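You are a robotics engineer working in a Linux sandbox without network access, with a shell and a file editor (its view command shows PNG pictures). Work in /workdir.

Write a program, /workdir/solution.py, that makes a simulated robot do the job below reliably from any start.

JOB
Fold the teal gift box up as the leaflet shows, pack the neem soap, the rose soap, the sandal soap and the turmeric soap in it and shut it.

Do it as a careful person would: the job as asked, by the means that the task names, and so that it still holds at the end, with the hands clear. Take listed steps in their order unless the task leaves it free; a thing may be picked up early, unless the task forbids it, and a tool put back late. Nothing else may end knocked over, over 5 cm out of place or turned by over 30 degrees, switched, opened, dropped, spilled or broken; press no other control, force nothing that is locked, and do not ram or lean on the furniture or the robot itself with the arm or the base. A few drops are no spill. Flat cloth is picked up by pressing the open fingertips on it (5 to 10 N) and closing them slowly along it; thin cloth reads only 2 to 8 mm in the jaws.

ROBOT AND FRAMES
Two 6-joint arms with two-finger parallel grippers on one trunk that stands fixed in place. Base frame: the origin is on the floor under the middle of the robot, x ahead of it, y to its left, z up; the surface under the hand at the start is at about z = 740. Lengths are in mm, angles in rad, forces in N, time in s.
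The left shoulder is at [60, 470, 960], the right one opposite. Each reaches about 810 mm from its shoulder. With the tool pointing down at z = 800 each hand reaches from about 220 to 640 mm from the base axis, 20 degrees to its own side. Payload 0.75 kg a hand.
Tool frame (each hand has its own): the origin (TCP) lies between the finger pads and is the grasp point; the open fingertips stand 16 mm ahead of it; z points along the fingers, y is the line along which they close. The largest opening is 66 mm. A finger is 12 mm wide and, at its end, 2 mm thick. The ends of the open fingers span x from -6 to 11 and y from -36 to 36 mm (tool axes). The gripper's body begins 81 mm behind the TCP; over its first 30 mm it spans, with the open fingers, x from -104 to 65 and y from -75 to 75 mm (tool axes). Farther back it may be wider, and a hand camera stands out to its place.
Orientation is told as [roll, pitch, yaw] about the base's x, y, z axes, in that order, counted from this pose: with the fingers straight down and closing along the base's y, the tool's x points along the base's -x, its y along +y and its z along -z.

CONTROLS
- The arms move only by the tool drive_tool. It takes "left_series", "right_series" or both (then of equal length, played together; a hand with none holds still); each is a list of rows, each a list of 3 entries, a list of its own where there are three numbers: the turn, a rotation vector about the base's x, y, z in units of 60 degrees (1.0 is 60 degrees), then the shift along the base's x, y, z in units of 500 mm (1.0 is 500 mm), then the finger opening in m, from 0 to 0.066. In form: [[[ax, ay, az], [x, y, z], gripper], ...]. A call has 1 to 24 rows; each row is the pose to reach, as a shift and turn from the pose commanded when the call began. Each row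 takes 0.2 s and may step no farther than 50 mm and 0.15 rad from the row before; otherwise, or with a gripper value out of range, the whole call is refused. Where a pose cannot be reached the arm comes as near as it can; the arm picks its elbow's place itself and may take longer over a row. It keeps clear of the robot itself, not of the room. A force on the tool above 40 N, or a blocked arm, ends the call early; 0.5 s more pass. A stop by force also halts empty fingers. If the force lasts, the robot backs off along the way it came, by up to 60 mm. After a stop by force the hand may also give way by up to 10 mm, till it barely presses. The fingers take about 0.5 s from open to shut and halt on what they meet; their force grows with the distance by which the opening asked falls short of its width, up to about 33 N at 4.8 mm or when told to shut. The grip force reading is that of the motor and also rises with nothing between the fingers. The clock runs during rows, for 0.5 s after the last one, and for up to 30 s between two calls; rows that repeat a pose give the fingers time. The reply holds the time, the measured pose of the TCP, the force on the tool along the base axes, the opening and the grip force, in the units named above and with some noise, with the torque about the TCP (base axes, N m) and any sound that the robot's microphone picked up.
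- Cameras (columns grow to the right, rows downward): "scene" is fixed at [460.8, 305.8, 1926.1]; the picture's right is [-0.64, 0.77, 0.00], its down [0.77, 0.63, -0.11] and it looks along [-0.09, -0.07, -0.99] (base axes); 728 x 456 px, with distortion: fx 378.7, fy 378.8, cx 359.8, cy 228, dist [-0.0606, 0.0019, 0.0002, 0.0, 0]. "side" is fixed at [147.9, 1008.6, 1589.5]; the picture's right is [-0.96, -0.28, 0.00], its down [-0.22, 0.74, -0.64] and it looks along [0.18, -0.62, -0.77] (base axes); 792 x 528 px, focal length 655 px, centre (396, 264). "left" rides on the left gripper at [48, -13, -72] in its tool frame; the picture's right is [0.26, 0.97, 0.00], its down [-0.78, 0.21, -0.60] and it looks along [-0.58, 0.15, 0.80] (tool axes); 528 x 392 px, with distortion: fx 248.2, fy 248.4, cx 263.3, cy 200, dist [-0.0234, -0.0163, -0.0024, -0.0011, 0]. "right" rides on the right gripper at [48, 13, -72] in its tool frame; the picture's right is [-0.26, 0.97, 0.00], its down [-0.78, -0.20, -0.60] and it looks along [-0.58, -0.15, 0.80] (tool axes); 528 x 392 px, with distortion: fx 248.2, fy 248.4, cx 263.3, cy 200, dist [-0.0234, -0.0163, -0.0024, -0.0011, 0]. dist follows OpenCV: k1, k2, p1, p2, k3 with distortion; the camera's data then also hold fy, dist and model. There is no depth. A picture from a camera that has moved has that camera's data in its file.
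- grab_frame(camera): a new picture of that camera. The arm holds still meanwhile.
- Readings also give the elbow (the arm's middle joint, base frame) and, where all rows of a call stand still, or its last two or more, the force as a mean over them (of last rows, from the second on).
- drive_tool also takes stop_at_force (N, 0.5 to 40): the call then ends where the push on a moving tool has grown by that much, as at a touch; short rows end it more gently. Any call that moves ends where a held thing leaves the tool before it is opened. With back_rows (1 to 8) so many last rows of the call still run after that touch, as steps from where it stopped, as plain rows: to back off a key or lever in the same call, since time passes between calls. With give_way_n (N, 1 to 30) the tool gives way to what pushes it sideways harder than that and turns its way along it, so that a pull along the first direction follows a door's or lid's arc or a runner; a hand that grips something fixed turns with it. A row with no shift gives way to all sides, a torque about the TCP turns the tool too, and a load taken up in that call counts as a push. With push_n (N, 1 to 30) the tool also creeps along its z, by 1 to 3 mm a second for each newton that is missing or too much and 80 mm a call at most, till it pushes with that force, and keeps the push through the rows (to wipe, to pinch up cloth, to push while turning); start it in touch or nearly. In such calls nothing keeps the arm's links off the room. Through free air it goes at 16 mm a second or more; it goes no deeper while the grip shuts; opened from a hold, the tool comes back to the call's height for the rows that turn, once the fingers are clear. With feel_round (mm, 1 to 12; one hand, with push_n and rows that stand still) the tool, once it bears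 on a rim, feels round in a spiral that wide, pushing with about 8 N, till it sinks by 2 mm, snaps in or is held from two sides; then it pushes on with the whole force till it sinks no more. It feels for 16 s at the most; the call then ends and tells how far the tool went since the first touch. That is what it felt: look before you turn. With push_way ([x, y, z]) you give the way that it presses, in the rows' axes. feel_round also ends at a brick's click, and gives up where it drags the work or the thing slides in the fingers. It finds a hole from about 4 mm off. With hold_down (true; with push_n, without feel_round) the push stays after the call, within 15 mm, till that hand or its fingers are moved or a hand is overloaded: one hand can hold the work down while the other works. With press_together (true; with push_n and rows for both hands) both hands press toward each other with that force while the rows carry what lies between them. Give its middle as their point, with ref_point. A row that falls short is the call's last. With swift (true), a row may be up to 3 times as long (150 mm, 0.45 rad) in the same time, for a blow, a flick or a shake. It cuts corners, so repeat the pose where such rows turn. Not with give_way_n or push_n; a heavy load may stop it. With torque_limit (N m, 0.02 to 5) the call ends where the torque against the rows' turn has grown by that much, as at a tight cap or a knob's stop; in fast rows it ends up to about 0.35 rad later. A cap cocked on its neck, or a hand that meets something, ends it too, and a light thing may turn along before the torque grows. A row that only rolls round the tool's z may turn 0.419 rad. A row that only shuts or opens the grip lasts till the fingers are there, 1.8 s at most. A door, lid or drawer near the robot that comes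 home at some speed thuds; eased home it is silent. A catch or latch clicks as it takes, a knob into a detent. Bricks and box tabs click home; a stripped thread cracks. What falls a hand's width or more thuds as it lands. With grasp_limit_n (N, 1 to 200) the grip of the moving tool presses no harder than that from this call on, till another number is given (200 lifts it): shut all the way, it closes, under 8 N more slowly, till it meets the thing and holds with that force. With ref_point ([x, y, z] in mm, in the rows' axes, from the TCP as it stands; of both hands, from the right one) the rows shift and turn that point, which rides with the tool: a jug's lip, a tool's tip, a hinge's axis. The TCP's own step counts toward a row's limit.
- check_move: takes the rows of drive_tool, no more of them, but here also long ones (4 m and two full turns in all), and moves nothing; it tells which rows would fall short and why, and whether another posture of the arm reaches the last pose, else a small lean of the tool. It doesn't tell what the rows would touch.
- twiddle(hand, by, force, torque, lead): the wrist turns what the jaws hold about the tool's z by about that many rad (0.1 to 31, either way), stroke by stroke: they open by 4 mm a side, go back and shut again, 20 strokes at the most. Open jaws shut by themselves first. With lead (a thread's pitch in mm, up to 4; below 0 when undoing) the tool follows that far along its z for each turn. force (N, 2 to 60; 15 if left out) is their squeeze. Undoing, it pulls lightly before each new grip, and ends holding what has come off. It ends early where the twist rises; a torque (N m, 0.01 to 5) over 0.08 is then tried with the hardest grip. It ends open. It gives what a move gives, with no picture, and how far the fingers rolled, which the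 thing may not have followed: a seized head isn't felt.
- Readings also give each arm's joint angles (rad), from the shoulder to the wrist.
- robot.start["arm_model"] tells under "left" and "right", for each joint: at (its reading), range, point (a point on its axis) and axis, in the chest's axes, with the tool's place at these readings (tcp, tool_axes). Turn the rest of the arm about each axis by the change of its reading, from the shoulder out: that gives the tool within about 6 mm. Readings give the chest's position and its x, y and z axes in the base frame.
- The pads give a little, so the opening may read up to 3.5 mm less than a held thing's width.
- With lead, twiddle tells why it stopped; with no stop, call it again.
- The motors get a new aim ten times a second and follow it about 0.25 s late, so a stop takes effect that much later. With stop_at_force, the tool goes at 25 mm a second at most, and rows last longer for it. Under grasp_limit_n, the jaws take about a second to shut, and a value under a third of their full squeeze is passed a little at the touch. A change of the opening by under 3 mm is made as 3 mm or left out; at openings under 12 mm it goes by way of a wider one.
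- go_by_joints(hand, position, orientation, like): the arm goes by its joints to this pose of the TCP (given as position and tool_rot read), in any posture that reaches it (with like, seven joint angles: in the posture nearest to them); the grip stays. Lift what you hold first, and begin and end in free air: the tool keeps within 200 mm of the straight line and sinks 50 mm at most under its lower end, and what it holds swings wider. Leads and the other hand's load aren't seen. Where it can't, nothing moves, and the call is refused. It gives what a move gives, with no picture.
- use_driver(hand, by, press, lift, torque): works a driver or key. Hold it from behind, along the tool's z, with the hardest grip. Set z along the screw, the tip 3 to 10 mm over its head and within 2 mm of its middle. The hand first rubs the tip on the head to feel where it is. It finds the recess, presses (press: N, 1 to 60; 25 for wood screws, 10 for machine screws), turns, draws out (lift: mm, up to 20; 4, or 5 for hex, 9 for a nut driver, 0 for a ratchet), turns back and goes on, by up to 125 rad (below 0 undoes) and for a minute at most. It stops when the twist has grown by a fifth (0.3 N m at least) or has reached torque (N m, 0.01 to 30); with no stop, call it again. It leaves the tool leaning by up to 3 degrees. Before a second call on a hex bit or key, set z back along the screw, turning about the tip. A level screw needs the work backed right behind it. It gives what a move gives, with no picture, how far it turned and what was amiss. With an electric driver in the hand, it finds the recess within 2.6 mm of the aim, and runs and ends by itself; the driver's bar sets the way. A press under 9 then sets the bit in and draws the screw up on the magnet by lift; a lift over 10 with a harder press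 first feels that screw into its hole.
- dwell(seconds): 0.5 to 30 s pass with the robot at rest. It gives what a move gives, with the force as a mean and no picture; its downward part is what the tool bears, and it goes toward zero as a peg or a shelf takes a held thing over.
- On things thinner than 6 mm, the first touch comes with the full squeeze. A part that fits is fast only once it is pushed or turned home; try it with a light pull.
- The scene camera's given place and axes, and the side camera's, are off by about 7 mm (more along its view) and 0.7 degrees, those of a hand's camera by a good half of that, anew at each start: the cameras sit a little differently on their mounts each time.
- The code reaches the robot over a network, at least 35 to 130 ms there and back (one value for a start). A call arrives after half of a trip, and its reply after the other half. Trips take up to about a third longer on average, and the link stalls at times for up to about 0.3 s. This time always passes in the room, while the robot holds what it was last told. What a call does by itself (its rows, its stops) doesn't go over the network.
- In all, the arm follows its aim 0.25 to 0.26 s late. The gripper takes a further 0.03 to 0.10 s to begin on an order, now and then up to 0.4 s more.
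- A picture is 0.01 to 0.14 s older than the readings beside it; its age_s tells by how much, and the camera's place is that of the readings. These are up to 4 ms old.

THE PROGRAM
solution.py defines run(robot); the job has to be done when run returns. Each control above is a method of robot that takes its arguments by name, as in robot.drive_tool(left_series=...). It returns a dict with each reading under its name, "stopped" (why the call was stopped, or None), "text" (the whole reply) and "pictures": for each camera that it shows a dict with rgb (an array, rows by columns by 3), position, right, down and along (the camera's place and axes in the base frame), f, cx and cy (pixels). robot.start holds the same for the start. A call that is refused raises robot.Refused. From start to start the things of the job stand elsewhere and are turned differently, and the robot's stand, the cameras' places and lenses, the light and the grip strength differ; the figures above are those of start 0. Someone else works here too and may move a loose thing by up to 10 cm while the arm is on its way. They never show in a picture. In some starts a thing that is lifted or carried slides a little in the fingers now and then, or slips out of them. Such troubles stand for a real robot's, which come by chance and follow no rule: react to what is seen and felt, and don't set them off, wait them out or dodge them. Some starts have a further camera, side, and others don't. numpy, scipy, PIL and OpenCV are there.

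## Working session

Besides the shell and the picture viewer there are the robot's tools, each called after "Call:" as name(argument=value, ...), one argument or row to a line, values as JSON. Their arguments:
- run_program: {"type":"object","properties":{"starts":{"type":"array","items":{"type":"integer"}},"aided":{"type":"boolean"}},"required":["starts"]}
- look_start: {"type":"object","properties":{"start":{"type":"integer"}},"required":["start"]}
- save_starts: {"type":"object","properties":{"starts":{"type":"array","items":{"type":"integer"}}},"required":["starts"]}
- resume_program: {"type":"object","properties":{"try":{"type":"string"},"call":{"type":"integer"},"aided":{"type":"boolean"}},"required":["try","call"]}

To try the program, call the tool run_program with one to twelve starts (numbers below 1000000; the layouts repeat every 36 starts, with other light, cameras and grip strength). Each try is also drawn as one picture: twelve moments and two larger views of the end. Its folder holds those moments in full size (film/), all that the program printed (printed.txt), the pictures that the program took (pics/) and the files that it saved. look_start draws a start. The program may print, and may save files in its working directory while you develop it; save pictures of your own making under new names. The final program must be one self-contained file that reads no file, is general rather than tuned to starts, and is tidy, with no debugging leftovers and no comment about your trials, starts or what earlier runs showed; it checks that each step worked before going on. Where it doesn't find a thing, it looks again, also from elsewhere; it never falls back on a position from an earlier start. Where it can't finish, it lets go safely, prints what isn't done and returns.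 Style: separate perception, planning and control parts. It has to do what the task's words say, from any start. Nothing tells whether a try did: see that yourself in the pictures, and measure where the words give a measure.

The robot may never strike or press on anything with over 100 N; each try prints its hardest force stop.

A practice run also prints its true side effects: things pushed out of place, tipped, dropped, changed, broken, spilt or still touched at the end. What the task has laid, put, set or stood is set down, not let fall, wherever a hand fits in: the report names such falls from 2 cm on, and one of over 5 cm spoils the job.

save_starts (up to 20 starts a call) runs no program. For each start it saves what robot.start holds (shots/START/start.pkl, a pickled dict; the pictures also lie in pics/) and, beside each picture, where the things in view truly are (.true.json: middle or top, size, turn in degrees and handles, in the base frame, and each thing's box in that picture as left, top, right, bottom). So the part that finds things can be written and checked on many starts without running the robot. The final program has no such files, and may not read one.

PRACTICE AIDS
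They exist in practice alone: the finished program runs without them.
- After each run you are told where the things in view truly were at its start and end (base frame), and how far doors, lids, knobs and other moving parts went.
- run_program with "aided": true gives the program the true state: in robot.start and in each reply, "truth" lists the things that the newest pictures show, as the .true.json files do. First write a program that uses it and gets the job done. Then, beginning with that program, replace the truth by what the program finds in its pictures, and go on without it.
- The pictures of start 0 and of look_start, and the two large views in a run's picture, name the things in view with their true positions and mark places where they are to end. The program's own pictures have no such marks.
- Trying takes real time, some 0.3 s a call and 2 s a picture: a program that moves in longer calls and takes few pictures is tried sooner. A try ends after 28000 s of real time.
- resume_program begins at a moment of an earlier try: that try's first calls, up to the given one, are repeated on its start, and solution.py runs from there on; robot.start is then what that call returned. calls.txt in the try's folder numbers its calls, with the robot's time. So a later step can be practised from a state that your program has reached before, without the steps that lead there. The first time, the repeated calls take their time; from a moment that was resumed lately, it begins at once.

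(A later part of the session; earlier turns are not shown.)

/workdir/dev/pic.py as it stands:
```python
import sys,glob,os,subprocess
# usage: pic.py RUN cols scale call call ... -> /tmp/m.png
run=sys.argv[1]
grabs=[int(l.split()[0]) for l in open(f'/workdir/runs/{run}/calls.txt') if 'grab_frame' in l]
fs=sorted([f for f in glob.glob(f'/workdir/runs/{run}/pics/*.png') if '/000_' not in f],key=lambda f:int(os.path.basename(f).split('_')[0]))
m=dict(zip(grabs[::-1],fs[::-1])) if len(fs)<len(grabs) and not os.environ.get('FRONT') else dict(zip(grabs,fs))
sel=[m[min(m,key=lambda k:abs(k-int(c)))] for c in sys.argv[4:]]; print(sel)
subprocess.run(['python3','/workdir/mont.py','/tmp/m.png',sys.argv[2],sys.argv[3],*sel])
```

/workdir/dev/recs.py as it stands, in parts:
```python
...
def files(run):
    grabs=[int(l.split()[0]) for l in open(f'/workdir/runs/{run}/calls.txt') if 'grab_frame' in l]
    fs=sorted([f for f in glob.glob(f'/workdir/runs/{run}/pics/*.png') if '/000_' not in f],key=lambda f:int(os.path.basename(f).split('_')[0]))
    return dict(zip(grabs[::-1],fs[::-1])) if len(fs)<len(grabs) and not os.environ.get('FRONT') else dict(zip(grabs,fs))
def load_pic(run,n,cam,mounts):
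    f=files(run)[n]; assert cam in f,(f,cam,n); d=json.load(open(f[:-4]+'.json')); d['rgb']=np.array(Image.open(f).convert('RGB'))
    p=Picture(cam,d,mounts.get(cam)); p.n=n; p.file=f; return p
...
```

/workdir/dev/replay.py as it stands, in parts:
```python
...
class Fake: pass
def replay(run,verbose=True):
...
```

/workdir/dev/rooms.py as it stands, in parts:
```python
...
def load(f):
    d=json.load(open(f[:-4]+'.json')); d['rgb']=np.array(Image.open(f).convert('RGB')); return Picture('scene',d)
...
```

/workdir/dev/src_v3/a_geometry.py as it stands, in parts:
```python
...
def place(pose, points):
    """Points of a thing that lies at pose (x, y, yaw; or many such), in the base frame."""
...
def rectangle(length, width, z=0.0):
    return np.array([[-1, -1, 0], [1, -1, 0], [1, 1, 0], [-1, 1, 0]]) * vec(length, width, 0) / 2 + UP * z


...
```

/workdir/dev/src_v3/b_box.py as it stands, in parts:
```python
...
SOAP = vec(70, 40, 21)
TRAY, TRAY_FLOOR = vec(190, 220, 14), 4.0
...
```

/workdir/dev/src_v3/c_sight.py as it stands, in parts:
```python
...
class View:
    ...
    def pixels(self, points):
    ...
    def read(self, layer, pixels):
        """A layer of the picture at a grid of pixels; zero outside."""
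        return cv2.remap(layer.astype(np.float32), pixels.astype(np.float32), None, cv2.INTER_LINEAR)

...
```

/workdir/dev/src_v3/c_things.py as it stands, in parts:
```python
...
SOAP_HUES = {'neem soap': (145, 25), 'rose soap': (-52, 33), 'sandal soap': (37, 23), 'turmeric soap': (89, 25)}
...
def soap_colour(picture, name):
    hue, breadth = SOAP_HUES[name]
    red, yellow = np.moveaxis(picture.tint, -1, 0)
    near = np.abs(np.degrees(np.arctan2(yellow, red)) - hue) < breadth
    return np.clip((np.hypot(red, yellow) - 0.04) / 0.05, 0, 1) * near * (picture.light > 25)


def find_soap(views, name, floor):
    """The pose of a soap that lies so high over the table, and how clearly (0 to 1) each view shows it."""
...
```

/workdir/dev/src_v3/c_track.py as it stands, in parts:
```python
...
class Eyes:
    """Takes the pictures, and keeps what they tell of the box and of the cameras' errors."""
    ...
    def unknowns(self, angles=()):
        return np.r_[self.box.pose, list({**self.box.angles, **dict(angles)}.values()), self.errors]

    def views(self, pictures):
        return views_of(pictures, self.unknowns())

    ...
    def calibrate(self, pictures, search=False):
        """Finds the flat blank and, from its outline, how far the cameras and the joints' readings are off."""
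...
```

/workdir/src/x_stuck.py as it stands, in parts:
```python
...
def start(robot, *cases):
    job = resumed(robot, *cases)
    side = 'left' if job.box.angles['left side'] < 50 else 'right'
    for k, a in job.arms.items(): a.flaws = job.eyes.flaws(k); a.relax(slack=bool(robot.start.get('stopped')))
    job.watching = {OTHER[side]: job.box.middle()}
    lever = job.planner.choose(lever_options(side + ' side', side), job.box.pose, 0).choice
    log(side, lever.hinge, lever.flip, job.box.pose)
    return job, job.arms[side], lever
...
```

Call:
resume_program(
  try="116_start1043",
  call=210,
  aided=true,
)

```text
start 1043: the program ran to its end; ended at 424 s after 27 calls; force stops 1, the hardest at 40 N; side effects: soap dish was pushed out of place; picture: runs/121_start1043/film.png
truly, at the start (base frame, mm): teal gift box middle [292.0, 153.0, 741.0], turned -74.0 degrees; neem soap middle [520.0, -205.0, 754.0], turned -177.0 degrees; teal gift box inside top [293.0, 153.0, 743.0], turned -74.0 degrees; rose soap middle [519.0, -121.0, 754.0], turned 178.0 degrees; sandal soap middle [416.0, -205.0, 754.0], turned 176.0 degrees; turmeric soap middle [415.0, -121.0, 754.0], turned -178.0 degrees; teal gift box back wall middle [379.0, 177.0, 741.0], turned to -0.0 degrees (shut 90.0, open 0.0); teal gift box right back ear middle [413.0, 56.0, 741.0], turned to 0.0 degrees (shut 90.0, open 0.0); teal gift box lid middle [461.0, 200.0, 741.0], turned to -0.0 degrees (shut 90.0, open 0.0); teal gift box right lid wing middle [495.0, 91.0, 741.0], turned to 0.0 degrees (shut 90.0, open 0.0); teal gift box right side middle [326.0, 32.0, 741.0], turned to 0.0 degrees (shut 90.0, open 0.0); guest soap tray middle [467.0, -163.0, 747.0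], turned 90.0 degrees; teal gift box left back ear middle [345.0, 298.0, 741.0], turned to 0.0 degrees (shut 90.0, open 0.0); teal gift box lid flap middle [539.0, 222.0, 741.0], turned to 0.0 degrees (shut 90.0, open 0.0); teal gift box left lid wing middle [433.0, 312.0, 741.0], turned to 0.0 degrees (shut 90.0, open 0.0); teal gift box front wall middle [204.0, 128.0, 741.0], turned to -0.0 degrees (shut 90.0, open 0.0)
truly, at the end (base frame, mm): teal gift box middle [358.0, -56.0, 742.0], turned -65.0 degrees; neem soap middle [651.0, -306.0, 754.0], turned -177.0 degrees; teal gift box inside top [359.0, -55.0, 743.0], turned -65.0 degrees; rose soap middle [650.0, -222.0, 754.0], turned 178.0 degrees; sandal soap middle [547.0, -306.0, 754.0], turned 176.0 degrees; turmeric soap middle [546.0, -222.0, 754.0], turned -178.0 degrees; teal gift box right side middle [410.0, -167.0, 752.0], turned to 25.0 degrees (shut 90.0, open 0.0); teal gift box right front ear middle [327.0, -207.0, 752.0], turned to 0.1 degrees (shut 90.0, open 0.0); teal gift box right back ear middle [492.0, -129.0, 752.0], turned to 0.0 degrees (shut 90.0, open 0.0); teal gift box front wall middle [276.0, -95.0, 742.0], turned to 0.6 degrees (shut 90.0, open 0.0); teal gift box wall top middle [251.0, -106.0, 742.0], turned to 0.0 degrees (shut 90.0, open 0.0); teal gift box inner wall middle [227.0, -118.0, 742.0], turned to 0.0 degrees (shut 90.0, open 0.0); teal gift box back wall middle [440.0, -17.0, 742.0], turned to -0.0 degrees (shut 90.0, open 0.0); teal gift box right lid wing middle [569.0, -83.0, 742.0], turned to 0.6 degrees (shut 90.0, open 0.0); teal gift box left side middle [313.0, 38.0, 766.0], turned to 84.8 degrees (shut 90.0, open 0.0); teal gift box left front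 ear middle [228.0, 2.0, 765.0], turned to -7.7 degrees (shut 90.0, open 0.0)
truly, parts that move: teal gift box back wall turns from 90 (shut) to 0 (open) degrees: -0 at the start, -0.6 to 0.1 on the way, -0 at the end; teal gift box right back ear turns from 90 (shut) to 0 (open) degrees: 0 at the start, 0 to 0 on the way, 0 at the end; teal gift box lid turns from 90 (shut) to 0 (open) degrees: -0 at the start, -0 to -0 on the way, -0 at the end; teal gift box right lid wing turns from 90 (shut) to 0 (open) degrees: 0 at the start, 0 to 0.6 on the way, 0.6 at the end; teal gift box right side turns from 90 (shut) to 0 (open) degrees: 0 at the start, 0 to 25.2 on the way, 25 at the end; teal gift box left back ear turns from 90 (shut) to 0 (open) degrees: 0 at the start, 0 to 0 on the way, 0 at the end; teal gift box lid flap turns from 90 (shut) to 0 (open) degrees: 0 at the start, 0 to 0 on the way, 0 at the end; teal gift box left lid wing turns from 90 (shut) to 0 (open) degrees: 0 at the start, 0 to 0 on the way, 0 at the end
resumed 116_start1043 210
right [ -35. -102.    0.] 1 [369. -49.  25.]
213 start heel -22.6,2.2 toe 43.3 tilt -45 w53.6 g0 F [-8 -6  1] box [362.0, -44.0, 742.0] 0 side 25.2 stopped (right hand): the force on the tool passed its limit
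217 open heel -22.0,2.1 toe 51.9 tilt -45 w65.8 g0 F [14 13 -5] box [359.0, -45.0, 742.0] 0 side 25.2 
221 up25 heel -18.7,21.6 toe 71.9 tilt -45 w66.0 g0 F [11  8 -9] box [358.0, -50.0, 761.0] 1 side 25.2 
225 up60 heel -20.8,58.6 toe 75.7 tilt -14 w66.0 g0 F [15  7 -5] box [356.0, -49.0, 742.0] 0 side 25.0 
229 down heel -21.7,2.9 toe 52.5 tilt -45 w65.7 g0 F [-14  -9   8] box [356.0, -49.0, 742.0] 0 side 25.0 
233 rock heel -14.9,2.8 toe 30.0 tilt -22 w66.0 g0 F [13  9 -4] box [358.0, -55.0, 741.0] 0 side 25.0 
237 up60 heel -12.5,58.2 toe 75.2 tilt -14 w66.0 g0 F [15  7 -4] box [358.0, -56.0, 742.0] 0 side 25.0
```

```bash
cd /workdir; grep -h '!!.*\[\]' runs/*/log.txt | sed 's/ *!! [0-9]* //' | cut -c1-90 | sort | uniq -c | sort -rn | head; wc -l runs/116_start1041/calls.txt; tail -190 runs/116_start1041/calls.txt | awk '{printf "%s%s(%d) ", $1, substr($4,1,2), $2} END {print ""}'; ls runs/116_start1041/pics | tail -60 | grep png | tr '\n' ' '
```

```text
      2 ['r'] stopped in row 12 (right hand): the arm was blocked; the commanded pos []
      1 [] stopped (right hand): the force on the tool passed its limit at 40 N ( []
      1 [] stopped (left hand): the force on the tool passed its limit at 40 N (t []
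      1 ['r'] stopped in row 9 (right hand): the force on the tool passed its limit  [] [-25 -24  
      1 ['r'] stopped in row 7 (right hand): the force on the tool passed its limit  [] [11 21  0]
      1 ['r'] stopped in row 7 (right hand): the force on the tool passed its limit  [] [ 2  4 -1]
      1 ['r'] stopped in row 7 (right hand): the force on the tool passed its limit  [] [ 2  1 -1]
      1 ['r'] stopped in row 6 (right hand): the force on the tool passed its limit  [] [0 2 3]
      1 ['r'] stopped in row 6 (right hand): the force on the tool passed its limit  [] [ 5 13  0]
      1 ['r'] stopped in row 6 (right hand): the force on the tool passed its limit  [] [ 5 11  2]
714 runs/116_start1041/calls.txt
525dr(1079) 526dr(1082) 527dw(1088) 528dr(1090) 529dr(1092) 530dr(1098) 531dr(1099) 532gr(1099) 533gr(1099) 534gr(1099) 535dr(1103) 536gr(1103) 537dr(1104) 538dr(1105) 539dr(1106) 540dr(1108) 541dr(1112) 542dw(1117) 543dr(1118) 544dr(1121) 545dr(1124) 546gr(1124) 547gr(1124) 548gr(1124) 549dr(1128) 550gr(1128) 551dr(1129) 552dr(1130) 553dr(1132) 554dr(1135) 555dw(1141) 556dr(1142) 557dr(1145) 558dr(1149) 559gr(1149) 560gr(1149) 561gr(1149) 562dr(1156) 563dr(1159) 564gr(1159) 565dr(1160) 566dr(1161) 567dr(1162) 568dr(1165) 569gr(1165) 570dr(1167) 571dr(1169) 572dr(1174) 573dw(1177) 574dr(1179) 575dr(1182) 576dr(1183) 577dr(1186) 578dr(1192) 579dr(1195) 580gr(1195) 581gr(1195) 582gr(1195) 583dr(1203) 584dr(1205) 585gr(1205) 586dr(1207) 587dr(1208) 588dr(1209) 589dr(1212) 590dr(1213) 591dr(1214) 592dr(1220) 593dw(1225) 594dr(1229) 595dr(1231) 596dr(1234) 597dr(1239) 598dr(1242) 599gr(1243) 600gr(1243) 601gr(1243) 602dr(1251) 603gr(1251) 604dr(1253) 605dr(1253) 606dr(1256) 607dr(1259) 608dr(1261) 609dr(1266) 610gr(1266) 611gr(1266) 612gr(1266) 613dr(1274) 614dr(1275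) 615dr(1276) 616dr(1277) 617dr(1278) 618dr(1283) 619dr(1284) 620dr(1289) 621gr(1289) 622gr(1289) 623gr(1289) 624dr(1297) 625gr(1297) 626gr(1297) 627dr(1299) 628dr(1300) 629dr(1301) 630dr(1304) 631dr(1307) 632dr(1308) 633dr(1309) 634dr(1310) 635dr(1312) 636dr(1317) 637dr(1318) 638gr(1318) 639gr(1318) 640gr(1318) 641dr(1325) 642gr(1325) 643gr(1326) 644dr(1327) 645dr(1328) 646dr(1329) 647dr(1332) 648dr(1338) 649dr(1339) 650dr(1340) 651dr(1340) 652dr(1342) 653dr(1344) 654dr(1349) 655gr(1349) 656gr(1349) 657gr(1349) 658dr(1356) 659gr(1356) 660gr(1357) 661dr(1359) 662dr(1360) 663dr(1360) 664dr(1363) 665dr(1369) 666dr(1374) 667dr(1375) 668dr(1376) 669dr(1377) 670dr(1379) 671dr(1383) 672gr(1383) 673gr(1383) 674gr(1383) 675dr(1390) 676gr(1391) 677gr(1391) 678dr(1395) 679dr(1399) 680gr(1399) 681gr(1399) 682gr(1399) 683dr(1407) 684gr(1407) 685gr(1407) 686dr(1412) 687dr(1416) 688gr(1416) 689gr(1416) 690gr(1416) 691dr(1425) 692gr(1425) 693gr(1425) 694dr(1430) 695dr(1433) 696gr(1433) 697gr(1433) 698gr(1434) 699dr(1441) 700gr(1441) 701gr(1441) 702dr(1446) 703dr(1449) 704gr(1449) 705gr(1449) 706gr(1450) 707dr(1457) 708gr(1457) 709gr(1457) 710dr(1462) 711dr(1466) 712gr(1466) 713gr(1466) 714gr(1467) 
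685_scene.png 686_right.png 698_scene.png 699_left.png 700_right.png 702_scene.png 703_right.png 706_scene.png 707_left.png 708_right.png 710_scene.png 711_right.png 714_scene.png 715_left.png 716_right.png 718_scene.png 719_right.png 722_scene.png 723_left.png 724_right.png 726_scene.png 727_right.png 730_scene.png 731_left.png 732_right.png 734_scene.png 735_right.png 738_scene.png 739_left.png 740_right.png 
```

View /workdir/runs/116_start1041/film.png

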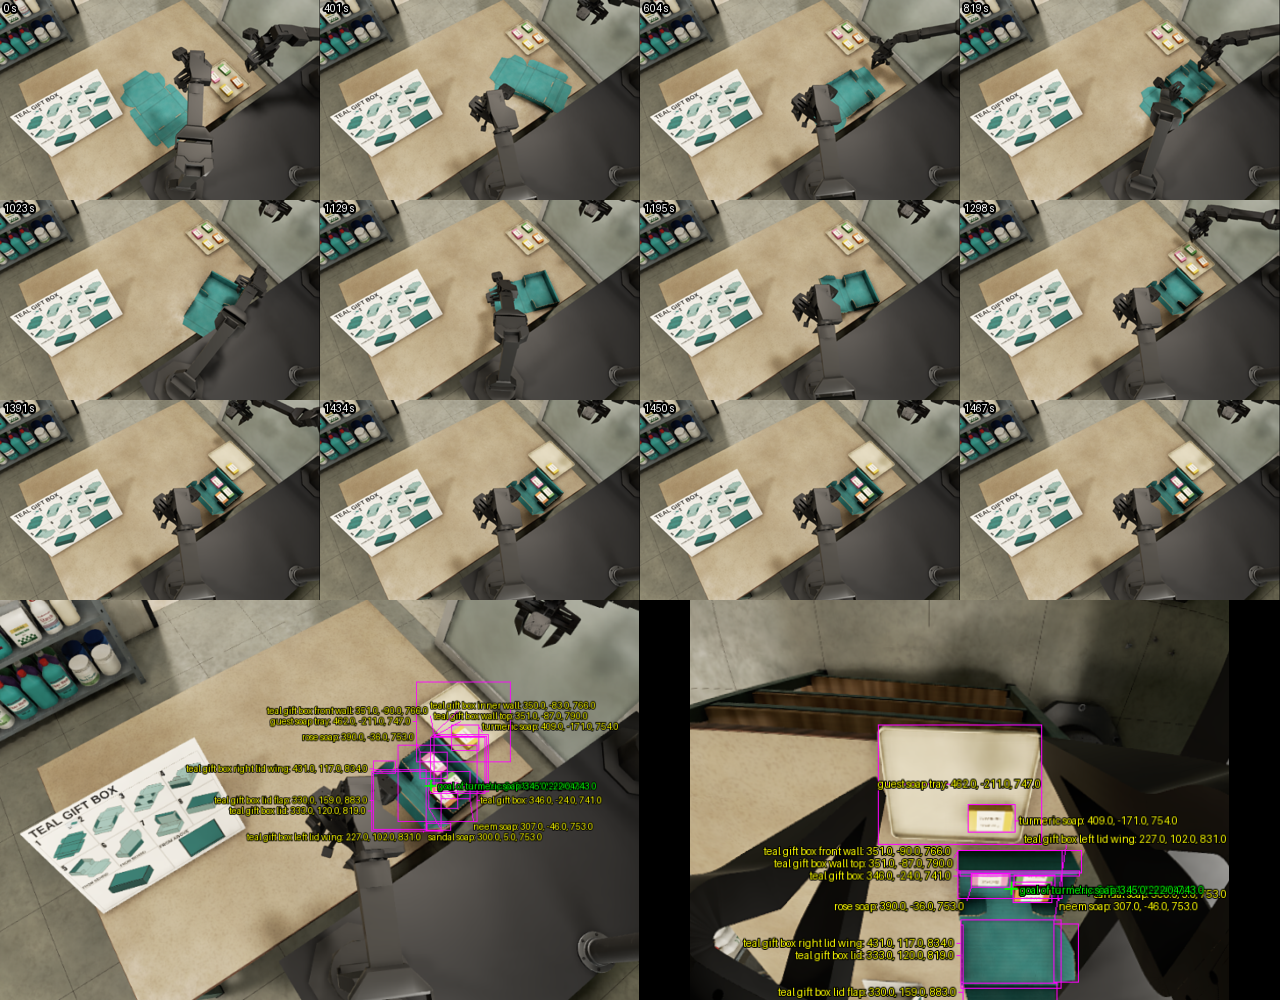

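```bash
cd /workdir; cat > /tmp/s1041.py <<'E'
exec(open('/workdir/dev/replay.py').read().split("if __name__")[0])
run='116_start1041'
F=files(run); cam=lambda n:os.path.basename(F[n]).split('_')[1][:-4]
print(len(F), [ (n,cam(n)) for n in sorted(F)[:30]])
E
python3 /tmp/s1041.py; ls runs/116_start1041/pics/*.png | wc -l; grep -c grab runs/116_start1041/calls.txt; python3 dev/pic.py 116_start1041 3 1 672 673 674 676 677 685; sed -n 1,140p src/c_sight.py
```

```text
217 [(4, 'scene'), (5, 'left'), (6, 'right'), (9, 'right'), (12, 'right'), (15, 'right'), (19, 'scene'), (20, 'left'), (21, 'right'), (30, 'scene'), (31, 'left'), (32, 'right'), (34, 'scene'), (43, 'scene'), (44, 'left'), (45, 'right'), (47, 'scene'), (50, 'scene'), (51, 'left'), (52, 'right'), (54, 'scene'), (57, 'scene'), (58, 'left'), (59, 'right'), (62, 'left'), (65, 'left'), (68, 'left'), (71, 'left'), (74, 'left'), (77, 'left')]
221
217
['/workdir/runs/116_start1041/pics/698_scene.png', '/workdir/runs/116_start1041/pics/699_left.png', '/workdir/runs/116_start1041/pics/700_right.png', '/workdir/runs/116_start1041/pics/702_scene.png', '/workdir/runs/116_start1041/pics/703_right.png', '/workdir/runs/116_start1041/pics/711_right.png']


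# ======================================================================================
# Perception: the model of the box is fitted to the outline of the teal in pictures
# ======================================================================================

def shade(darkness):
    """Teal is sorted into the shades 2 (as lying card) to 6 (as standing card); 1 is the table, 0 all else."""
    return 2 + np.round(4 * np.clip(darkness, 0, 1))


# How well what is seen (columns) agrees with the shade that the model expects there (rows).
AGREEMENT = np.zeros((16, 16), np.int8)
AGREEMENT[2:7, 1], AGREEMENT[2:7, 2:7] = -7, 7 - np.abs(np.arange(5) - np.arange(5)[:, None])


class Picture:
    """A picture sorted by colour, its lens, and the place that is given for its camera."""

    def __init__(self, camera, data, mount=None):
        self.camera, self.mount = camera, mount
        self.p = vec(*data['position'])
        self.R = Rotation.from_matrix(np.array([data['right'], data['down'], data['along']]).T).as_matrix()
        self.focal, self.middle = vec(data['f'], data.get('fy', data['f'])), vec(data['cx'], data['cy'])
        self.distortion = data.get('dist', np.zeros(5))
        if mount:
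            tool = self.R @ mount[1].T
            self.joints = inverse(camera, self.p - tool @ mount[0], tool)
        self.rgb = data['rgb'].astype(np.float32)
        self.teal = self.rgb @ np.float32([-1, 0.5, 0.5])
        self.light, smooth = self.rgb.mean(2), cv2.GaussianBlur(self.rgb, (0, 0), 0.6)
        self.is_teal = self.teal / (3 * self.light + 30) > 0.09
        self.yellow = smooth @ np.float32([0.7, 0.3, -1])
        warmth = self.yellow / (smooth.sum(2) + 30)
        beige = (self.light > 100) & (warmth > 0.03)
        warmth, light = warmth - np.median(np.r_[warmth[beige], 0.08]), self.light / np.median(np.r_[self.light[beige], 160])
        self.is_table = ((warmth > -0.034) & (light > 0.62)) | ((warmth > -0.012) & (light > 0.42))
        self.is_white = ((warmth < -0.034) & (light > 0.8) | (warmth < -0.018) & (light > 1.2)) & (warmth > -0.13)
        tint = -np.diff(smooth) / (smooth.sum(2, keepdims=True) + 30)   # red over green, green over blue
        self.tint = tint - np.median(np.r_[tint[beige], [[0.04, 0.05]]], 0)
        self.is_plain = self.is_table & (np.linalg.norm(self.tint, axis=2) < 0.06)
        lit = np.percentile(np.r_[self.light[self.is_teal], 1], 85)
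        self.kind = np.uint8(np.where(self.is_teal, shade((0.8 - self.light / lit) / 0.35), self.is_table))


class View:
    """A picture with its camera where it truly is. The errors are those of the camera's place
    (mm and mrad along its axes) and, for a hand's camera, the flaws of its arm."""

    def __init__(self, picture, errors):
        self.picture, p, R = picture, picture.p, picture.R
        if picture.mount:
            tcp, tool = Flaws(picture.camera, errors[6:]).forward(picture.joints)
            p, R = tcp + tool @ picture.mount[0], tool @ picture.mount[1]
        self.p, self.R = p + R @ errors[:3], R @ cv2.Rodrigues(errors[3:6] / 1000)[0]

    def pixels(self, points):
        local = (points - self.p) @ self.R
        x, y = np.moveaxis(local[..., :2] / np.maximum(local[..., 2:], 5), -1, 0)
        k1, k2, p1, p2, k3 = self.picture.distortion
        r2 = np.minimum(x * x + y * y, 2.6)   # beyond the picture's corners the lens model is void
        gain, xy = 1 + r2 * (k1 + r2 * (k2 + r2 * k3)), np.clip(x * y, -1.3, 1.3)
        bent = np.stack([x * gain + 2 * p1 * xy + p2 * (r2 + 2 * np.minimum(x * x, r2)),
                         y * gain + 2 * p2 * xy + p1 * (r2 + 2 * np.minimum(y * y, r2))], -1)
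        return np.clip(bent * self.picture.focal + self.picture.middle, -3000, 3000)

    def read(self, layer, pixels):
        """A layer of the picture at a grid of pixels; zero outside."""
        return cv2.remap(layer.astype(np.float32), pixels.astype(np.float32), None, cv2.INTER_LINEAR)

    def paint(self, polygons, values):
        """A picture of convex polygons (or the hulls of solids), the higher over the lower."""
        canvas = np.zeros(self.picture.light.shape, np.uint8)
        ends = np.cumsum([len(polygon) for polygon in polygons])[:-1]
        corners = np.split(np.int32(self.pixels(np.concatenate(polygons)) * 8), ends)
        for i in np.argsort([polygon[:, 2].sum() / len(polygon) for polygon in polygons]):
            cv2.fillConvexPoly(canvas, cv2.convexHull(corners[i]), int(values[i]), shift=3)
        return canvas

    def sum_over(self, layer, solid):
        mask = self.paint([solid], [1])
        return cv2.mean(layer, mask)[0] * cv2.countNonZero(mask)


def climb(score, start, steps, halvings):
    """Goes uphill along the given steps, which are halved where none of them gains."""
    best, here = score(start), start
    for scale in 0.5 ** np.arange(halvings + 1):
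        for _ in range(12):
            before = best
            for step in np.r_[steps, -steps] * scale:
                value = score(here + step)
                if value > best:
                    best, here = value, here + step
            if best == before:
                break
    return here, best


# All unknowns stand in one vector: the pose of the box, its angles, and the errors of the cameras.
POSE, ANGLES = slice(0, 3), slice(3, 17)
ERRORS = {'scene': slice(17, 23), 'left': slice(23, 40), 'right': slice(40, 57)}
UNKNOWNS = np.eye(57)
ANGLE = {name: 3 + i for i, name in enumerate(CREASES)}


def blank_map():
    """Which panel lies at each millimetre of the flat blank (-1: none), counted from (-200, -200)."""
    labels = np.full((500, 400), -1, np.int32)
    for i, panel in enumerate(PANELS.values()):
        cv2.fillPoly(labels, [np.int32(np.round(panel.outline[:, 1::-1] + 200))], i)
    return labels


def panel_at(points):
    cells = np.clip(np.nan_to_num(points[..., :2]) + 200.5, 0, np.array(BLANK_MAP.shape) - 1).astype(int)
    return BLANK_MAP[cells[..., 0], cells[..., 1]]


def rim_points():
    """Points along the edges of all panels: their panel, place and outward direction in the flat blank."""
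    rows = []
    for i, panel in enumerate(PANELS.values()):
        for a, b in zip(panel.outline, np.roll(panel.outline, -1, 0)):
            count, outward = int((np.linalg.norm(b - a) - 4) / 5), np.cross(unit(b - a), UP)
            outward *= -1 if panel_at((a + b) / 2 + 2 * outward) == i else 1
            rows += [(i, a + (b - a) * (k + 1) / (count + 1), outward) for k in range(count)]
    return [np.array(column) for column in zip(*rows)]


BLANK_MAP = blank_map()
RIM_PANEL, RIM_POINT, RIM_OUTWARD = rim_points()
RIM_IS_CUT = panel_at(RIM_POINT + 1.6 * RIM_OUTWARD) < 0
Match = namedtuple('Match', 'rim face target normal contradicted')


class Shape:
    """The panels of the box in the base frame."""

    def __init__(self, x):
```

View /tmp/m.png

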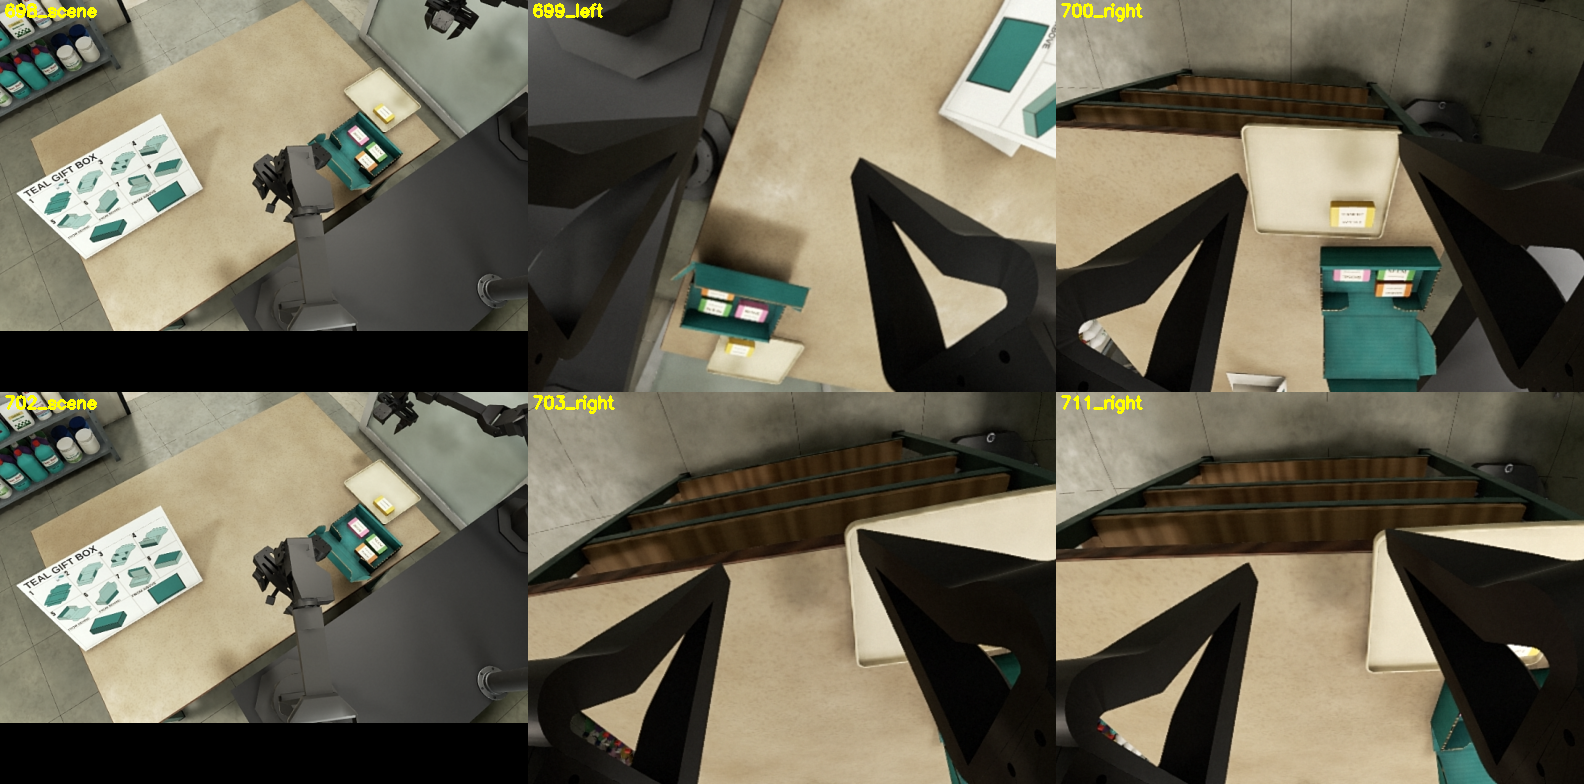

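```bash
cd /workdir; cat dev/soapeval.py | head -60; cat > /tmp/s1041.py <<'E'
exec(open('/workdir/dev/replay.py').read().split("if __name__")[0])
run='116_start1041'
F=files(run); cam=lambda n:os.path.basename(F[n]).split('_')[1][:-4]
st=pickle.load(open('/workdir/shots/1041/start.pkl','rb')); r=Fake(); r.start=st; eyes=Eyes(r)
P=lambda ns:[load_pic(run,n,cam(n),eyes.mounts) for n in ns]
ns=sorted(F); print([(n,cam(n)[0]) for n in ns[20:45]])
print(eyes.calibrate(P([4,5,6]),search=True), eyes.calibrate(P([19,20,21])), eyes.calibrate(P([9,12,15,19,20,21])))
last=[n for n in ns if n>59][:15]; print(last)
print(eyes.calibrate(P(last[-3:]),search=True), eyes.calibrate(P(last)))
pickle.dump((eyes.mounts,eyes.unknowns()),open('/tmp/x1041.pkl','wb'))
for g in ([655,656,657],[672,673,674],[676,677],[680,681,682],[684,685]):
    pics=P(g); v=eyes.views(pics); print(g,[ (n[:4],*find_soap(v,n,TRAY_FLOOR)) for n in SOAP_HUES if n[0]=='s'])
pics=P([672,673,674]); v=eyes.views(pics); pose,_=find_soap(v,'sandal soap',TRAY_FLOOR)
ims=[]
for w in v:
    im=w.picture.rgb[...,::-1].astype(np.uint8).copy(); c=soap_colour(w.picture,'sandal soap'); im[c>0.5]=(0,0,255)
    cv2.polylines(im,[np.int32(w.pixels(place(pose,rectangle(*SOAP[:2],TRAY_FLOOR+SOAP[2]))))],True,(0,255,255),1); ims.append(cv2.resize(im,(600,420)))
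cv2.imwrite('/tmp/m.png',np.hstack(ims))
E
python3 /tmp/s1041.py; cat src/b_box.py | tail -32
```

```text
exec(open('/workdir/dev/recs.py').read())
import collections
SETS={'old':{'neem soap': (140, 25), 'rose soap': (-35, 30), 'sandal soap': (35, 20), 'turmeric soap': (76, 18)},
      'new':{'neem soap': (145, 25), 'rose soap': (-52, 33), 'sandal soap': (37, 23), 'turmeric soap': (89, 25)}}
SOAP_HUES.update(SETS[sys.argv[1]]); C=collections.defaultdict(list)
for run in [os.path.basename(p) for p in sorted(glob.glob('/workdir/runs/10[35]_start*'))]:
    mounts,R=records(run); L=open(f'/workdir/runs/{run}/log.txt').read()
    part=L.split('== packing the soaps')[1].split('== shutting')[0]; ns=[int(l.split()[0]) for l in part.split('\n') if ' look ' in l]
    for r in R:
        if r['pics'][-1][0] not in ns: continue
        try: V=views_of([load_pic(run,n,c,mounts) for n,c in r['pics']],r['after'])
        except (KeyError,AssertionError): continue
        for name in SOAP_HUES:
            t=r['th'].get(name)
            if not t: continue
            inbox=outside(vec(*t['centre'][:2],0)[None],r['after'][:3],vec(133,203))[0]<0
            pose,cl=find_soap(V,name,TRAY_FLOOR); e=np.linalg.norm(pose[:2]-t['centre'][:2]); a=abs((pose[2]-t['yaw']+90)%180-90)
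            C[run[:3],name,bool(inbox)].append((cl.max(),e,a))
            if cl.max()>SOAP_SEEN and (e>16 or a>15): print('WRONG',run,r['pics'][-1][0],name,inbox,np.round(cl,2),round(e),round(a))
for k in sorted(C):
    c=np.array(C[k]); seen=c[:,0]>SOAP_SEEN
    print(k,len(c),'unseen',(~seen).sum(),'clear min/med %.2f %.2f'%(c[:,0].min(),np.median(c[:,0])),'err med/max %.1f %.1f'%(np.median(c[seen,1]),c[seen,1].max()),'yaw %.1f %.1f'%(np.median(c[seen,2]),c[seen,2].max()))
[(54, 's'), (57, 's'), (58, 'l'), (59, 'r'), (62, 'l'), (65, 'l'), (68, 'l'), (71, 'l'), (74, 'l'), (77, 'l'), (82, 'r'), (85, 'r'), (88, 'r'), (91, 'r'), (94, 'r'), (97, 'r'), (101, 's'), (102, 'l'), (103, 'r'), (105, 's'), (115, 's'), (116, 'l'), (117, 'r'), (119, 's'), (128, 's')]
True True True
[62, 65, 68, 71, 74, 77, 82, 85, 88, 91, 94, 97, 101, 102, 103]
True True
[655, 656, 657] [('sand', array([ 415.7, -255.7,  179.5]), array([0.8, 0.7, 0.8]))]
[672, 673, 674] [('sand', array([ 616. , -323. ,   95.5]), array([0. , 0. , 0.5]))]
[676, 677] [('sand', array([ 599., -336.,    2.]), array([0. , 0.4]))]
[680, 681, 682] [('sand', array([ 616., -322.,   97.]), array([0. , 0. , 0.5]))]
[684, 685] [('sand', array([ 586.4, -332. ,    8. ]), array([0. , 0.3]))]
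        panels[name + ' wing'] = beside('lid', (188, 97.2), s * Y, [(120.5, 97.2), (125, 112.5), (140, 126),
                                                                    (163, 137.5), (214, 137.5), (229.5, 97.2)])
    return panels


PANELS = cut_blank()
CREASES = [name for name in PANELS if name != 'base']
SOAP = vec(70, 40, 21)
TRAY, TRAY_FLOOR = vec(190, 220, 14), 4.0


def panel_frames(angles):
    """For each panel, (R, t) that take its points from the flat blank to their folded place."""
    frames = {'base': (np.eye(3), np.zeros(3))}
    for name in CREASES:
        panel = PANELS[name]
        R, t = frames[panel.parent]
        fold = turn(np.cross(panel.outward, UP), angles[name])
        frames[name] = R @ fold, t + R @ (panel.hinge - fold @ panel.hinge)
    return frames


def footprint(angles, names=tuple(PANELS)):
    """Points along the edges of the panels."""
    return np.concatenate([along_outline(PANELS[name].outline, 40) @ R.T + t
                           for name, (R, t) in panel_frames(angles).items() if name in names])


def depth(name):
    """How far a panel reaches from its crease."""
    panel = PANELS[name]
    return 45.3 if name == 'inner wall' else ((panel.outline - panel.hinge) @ panel.outward).max()
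```

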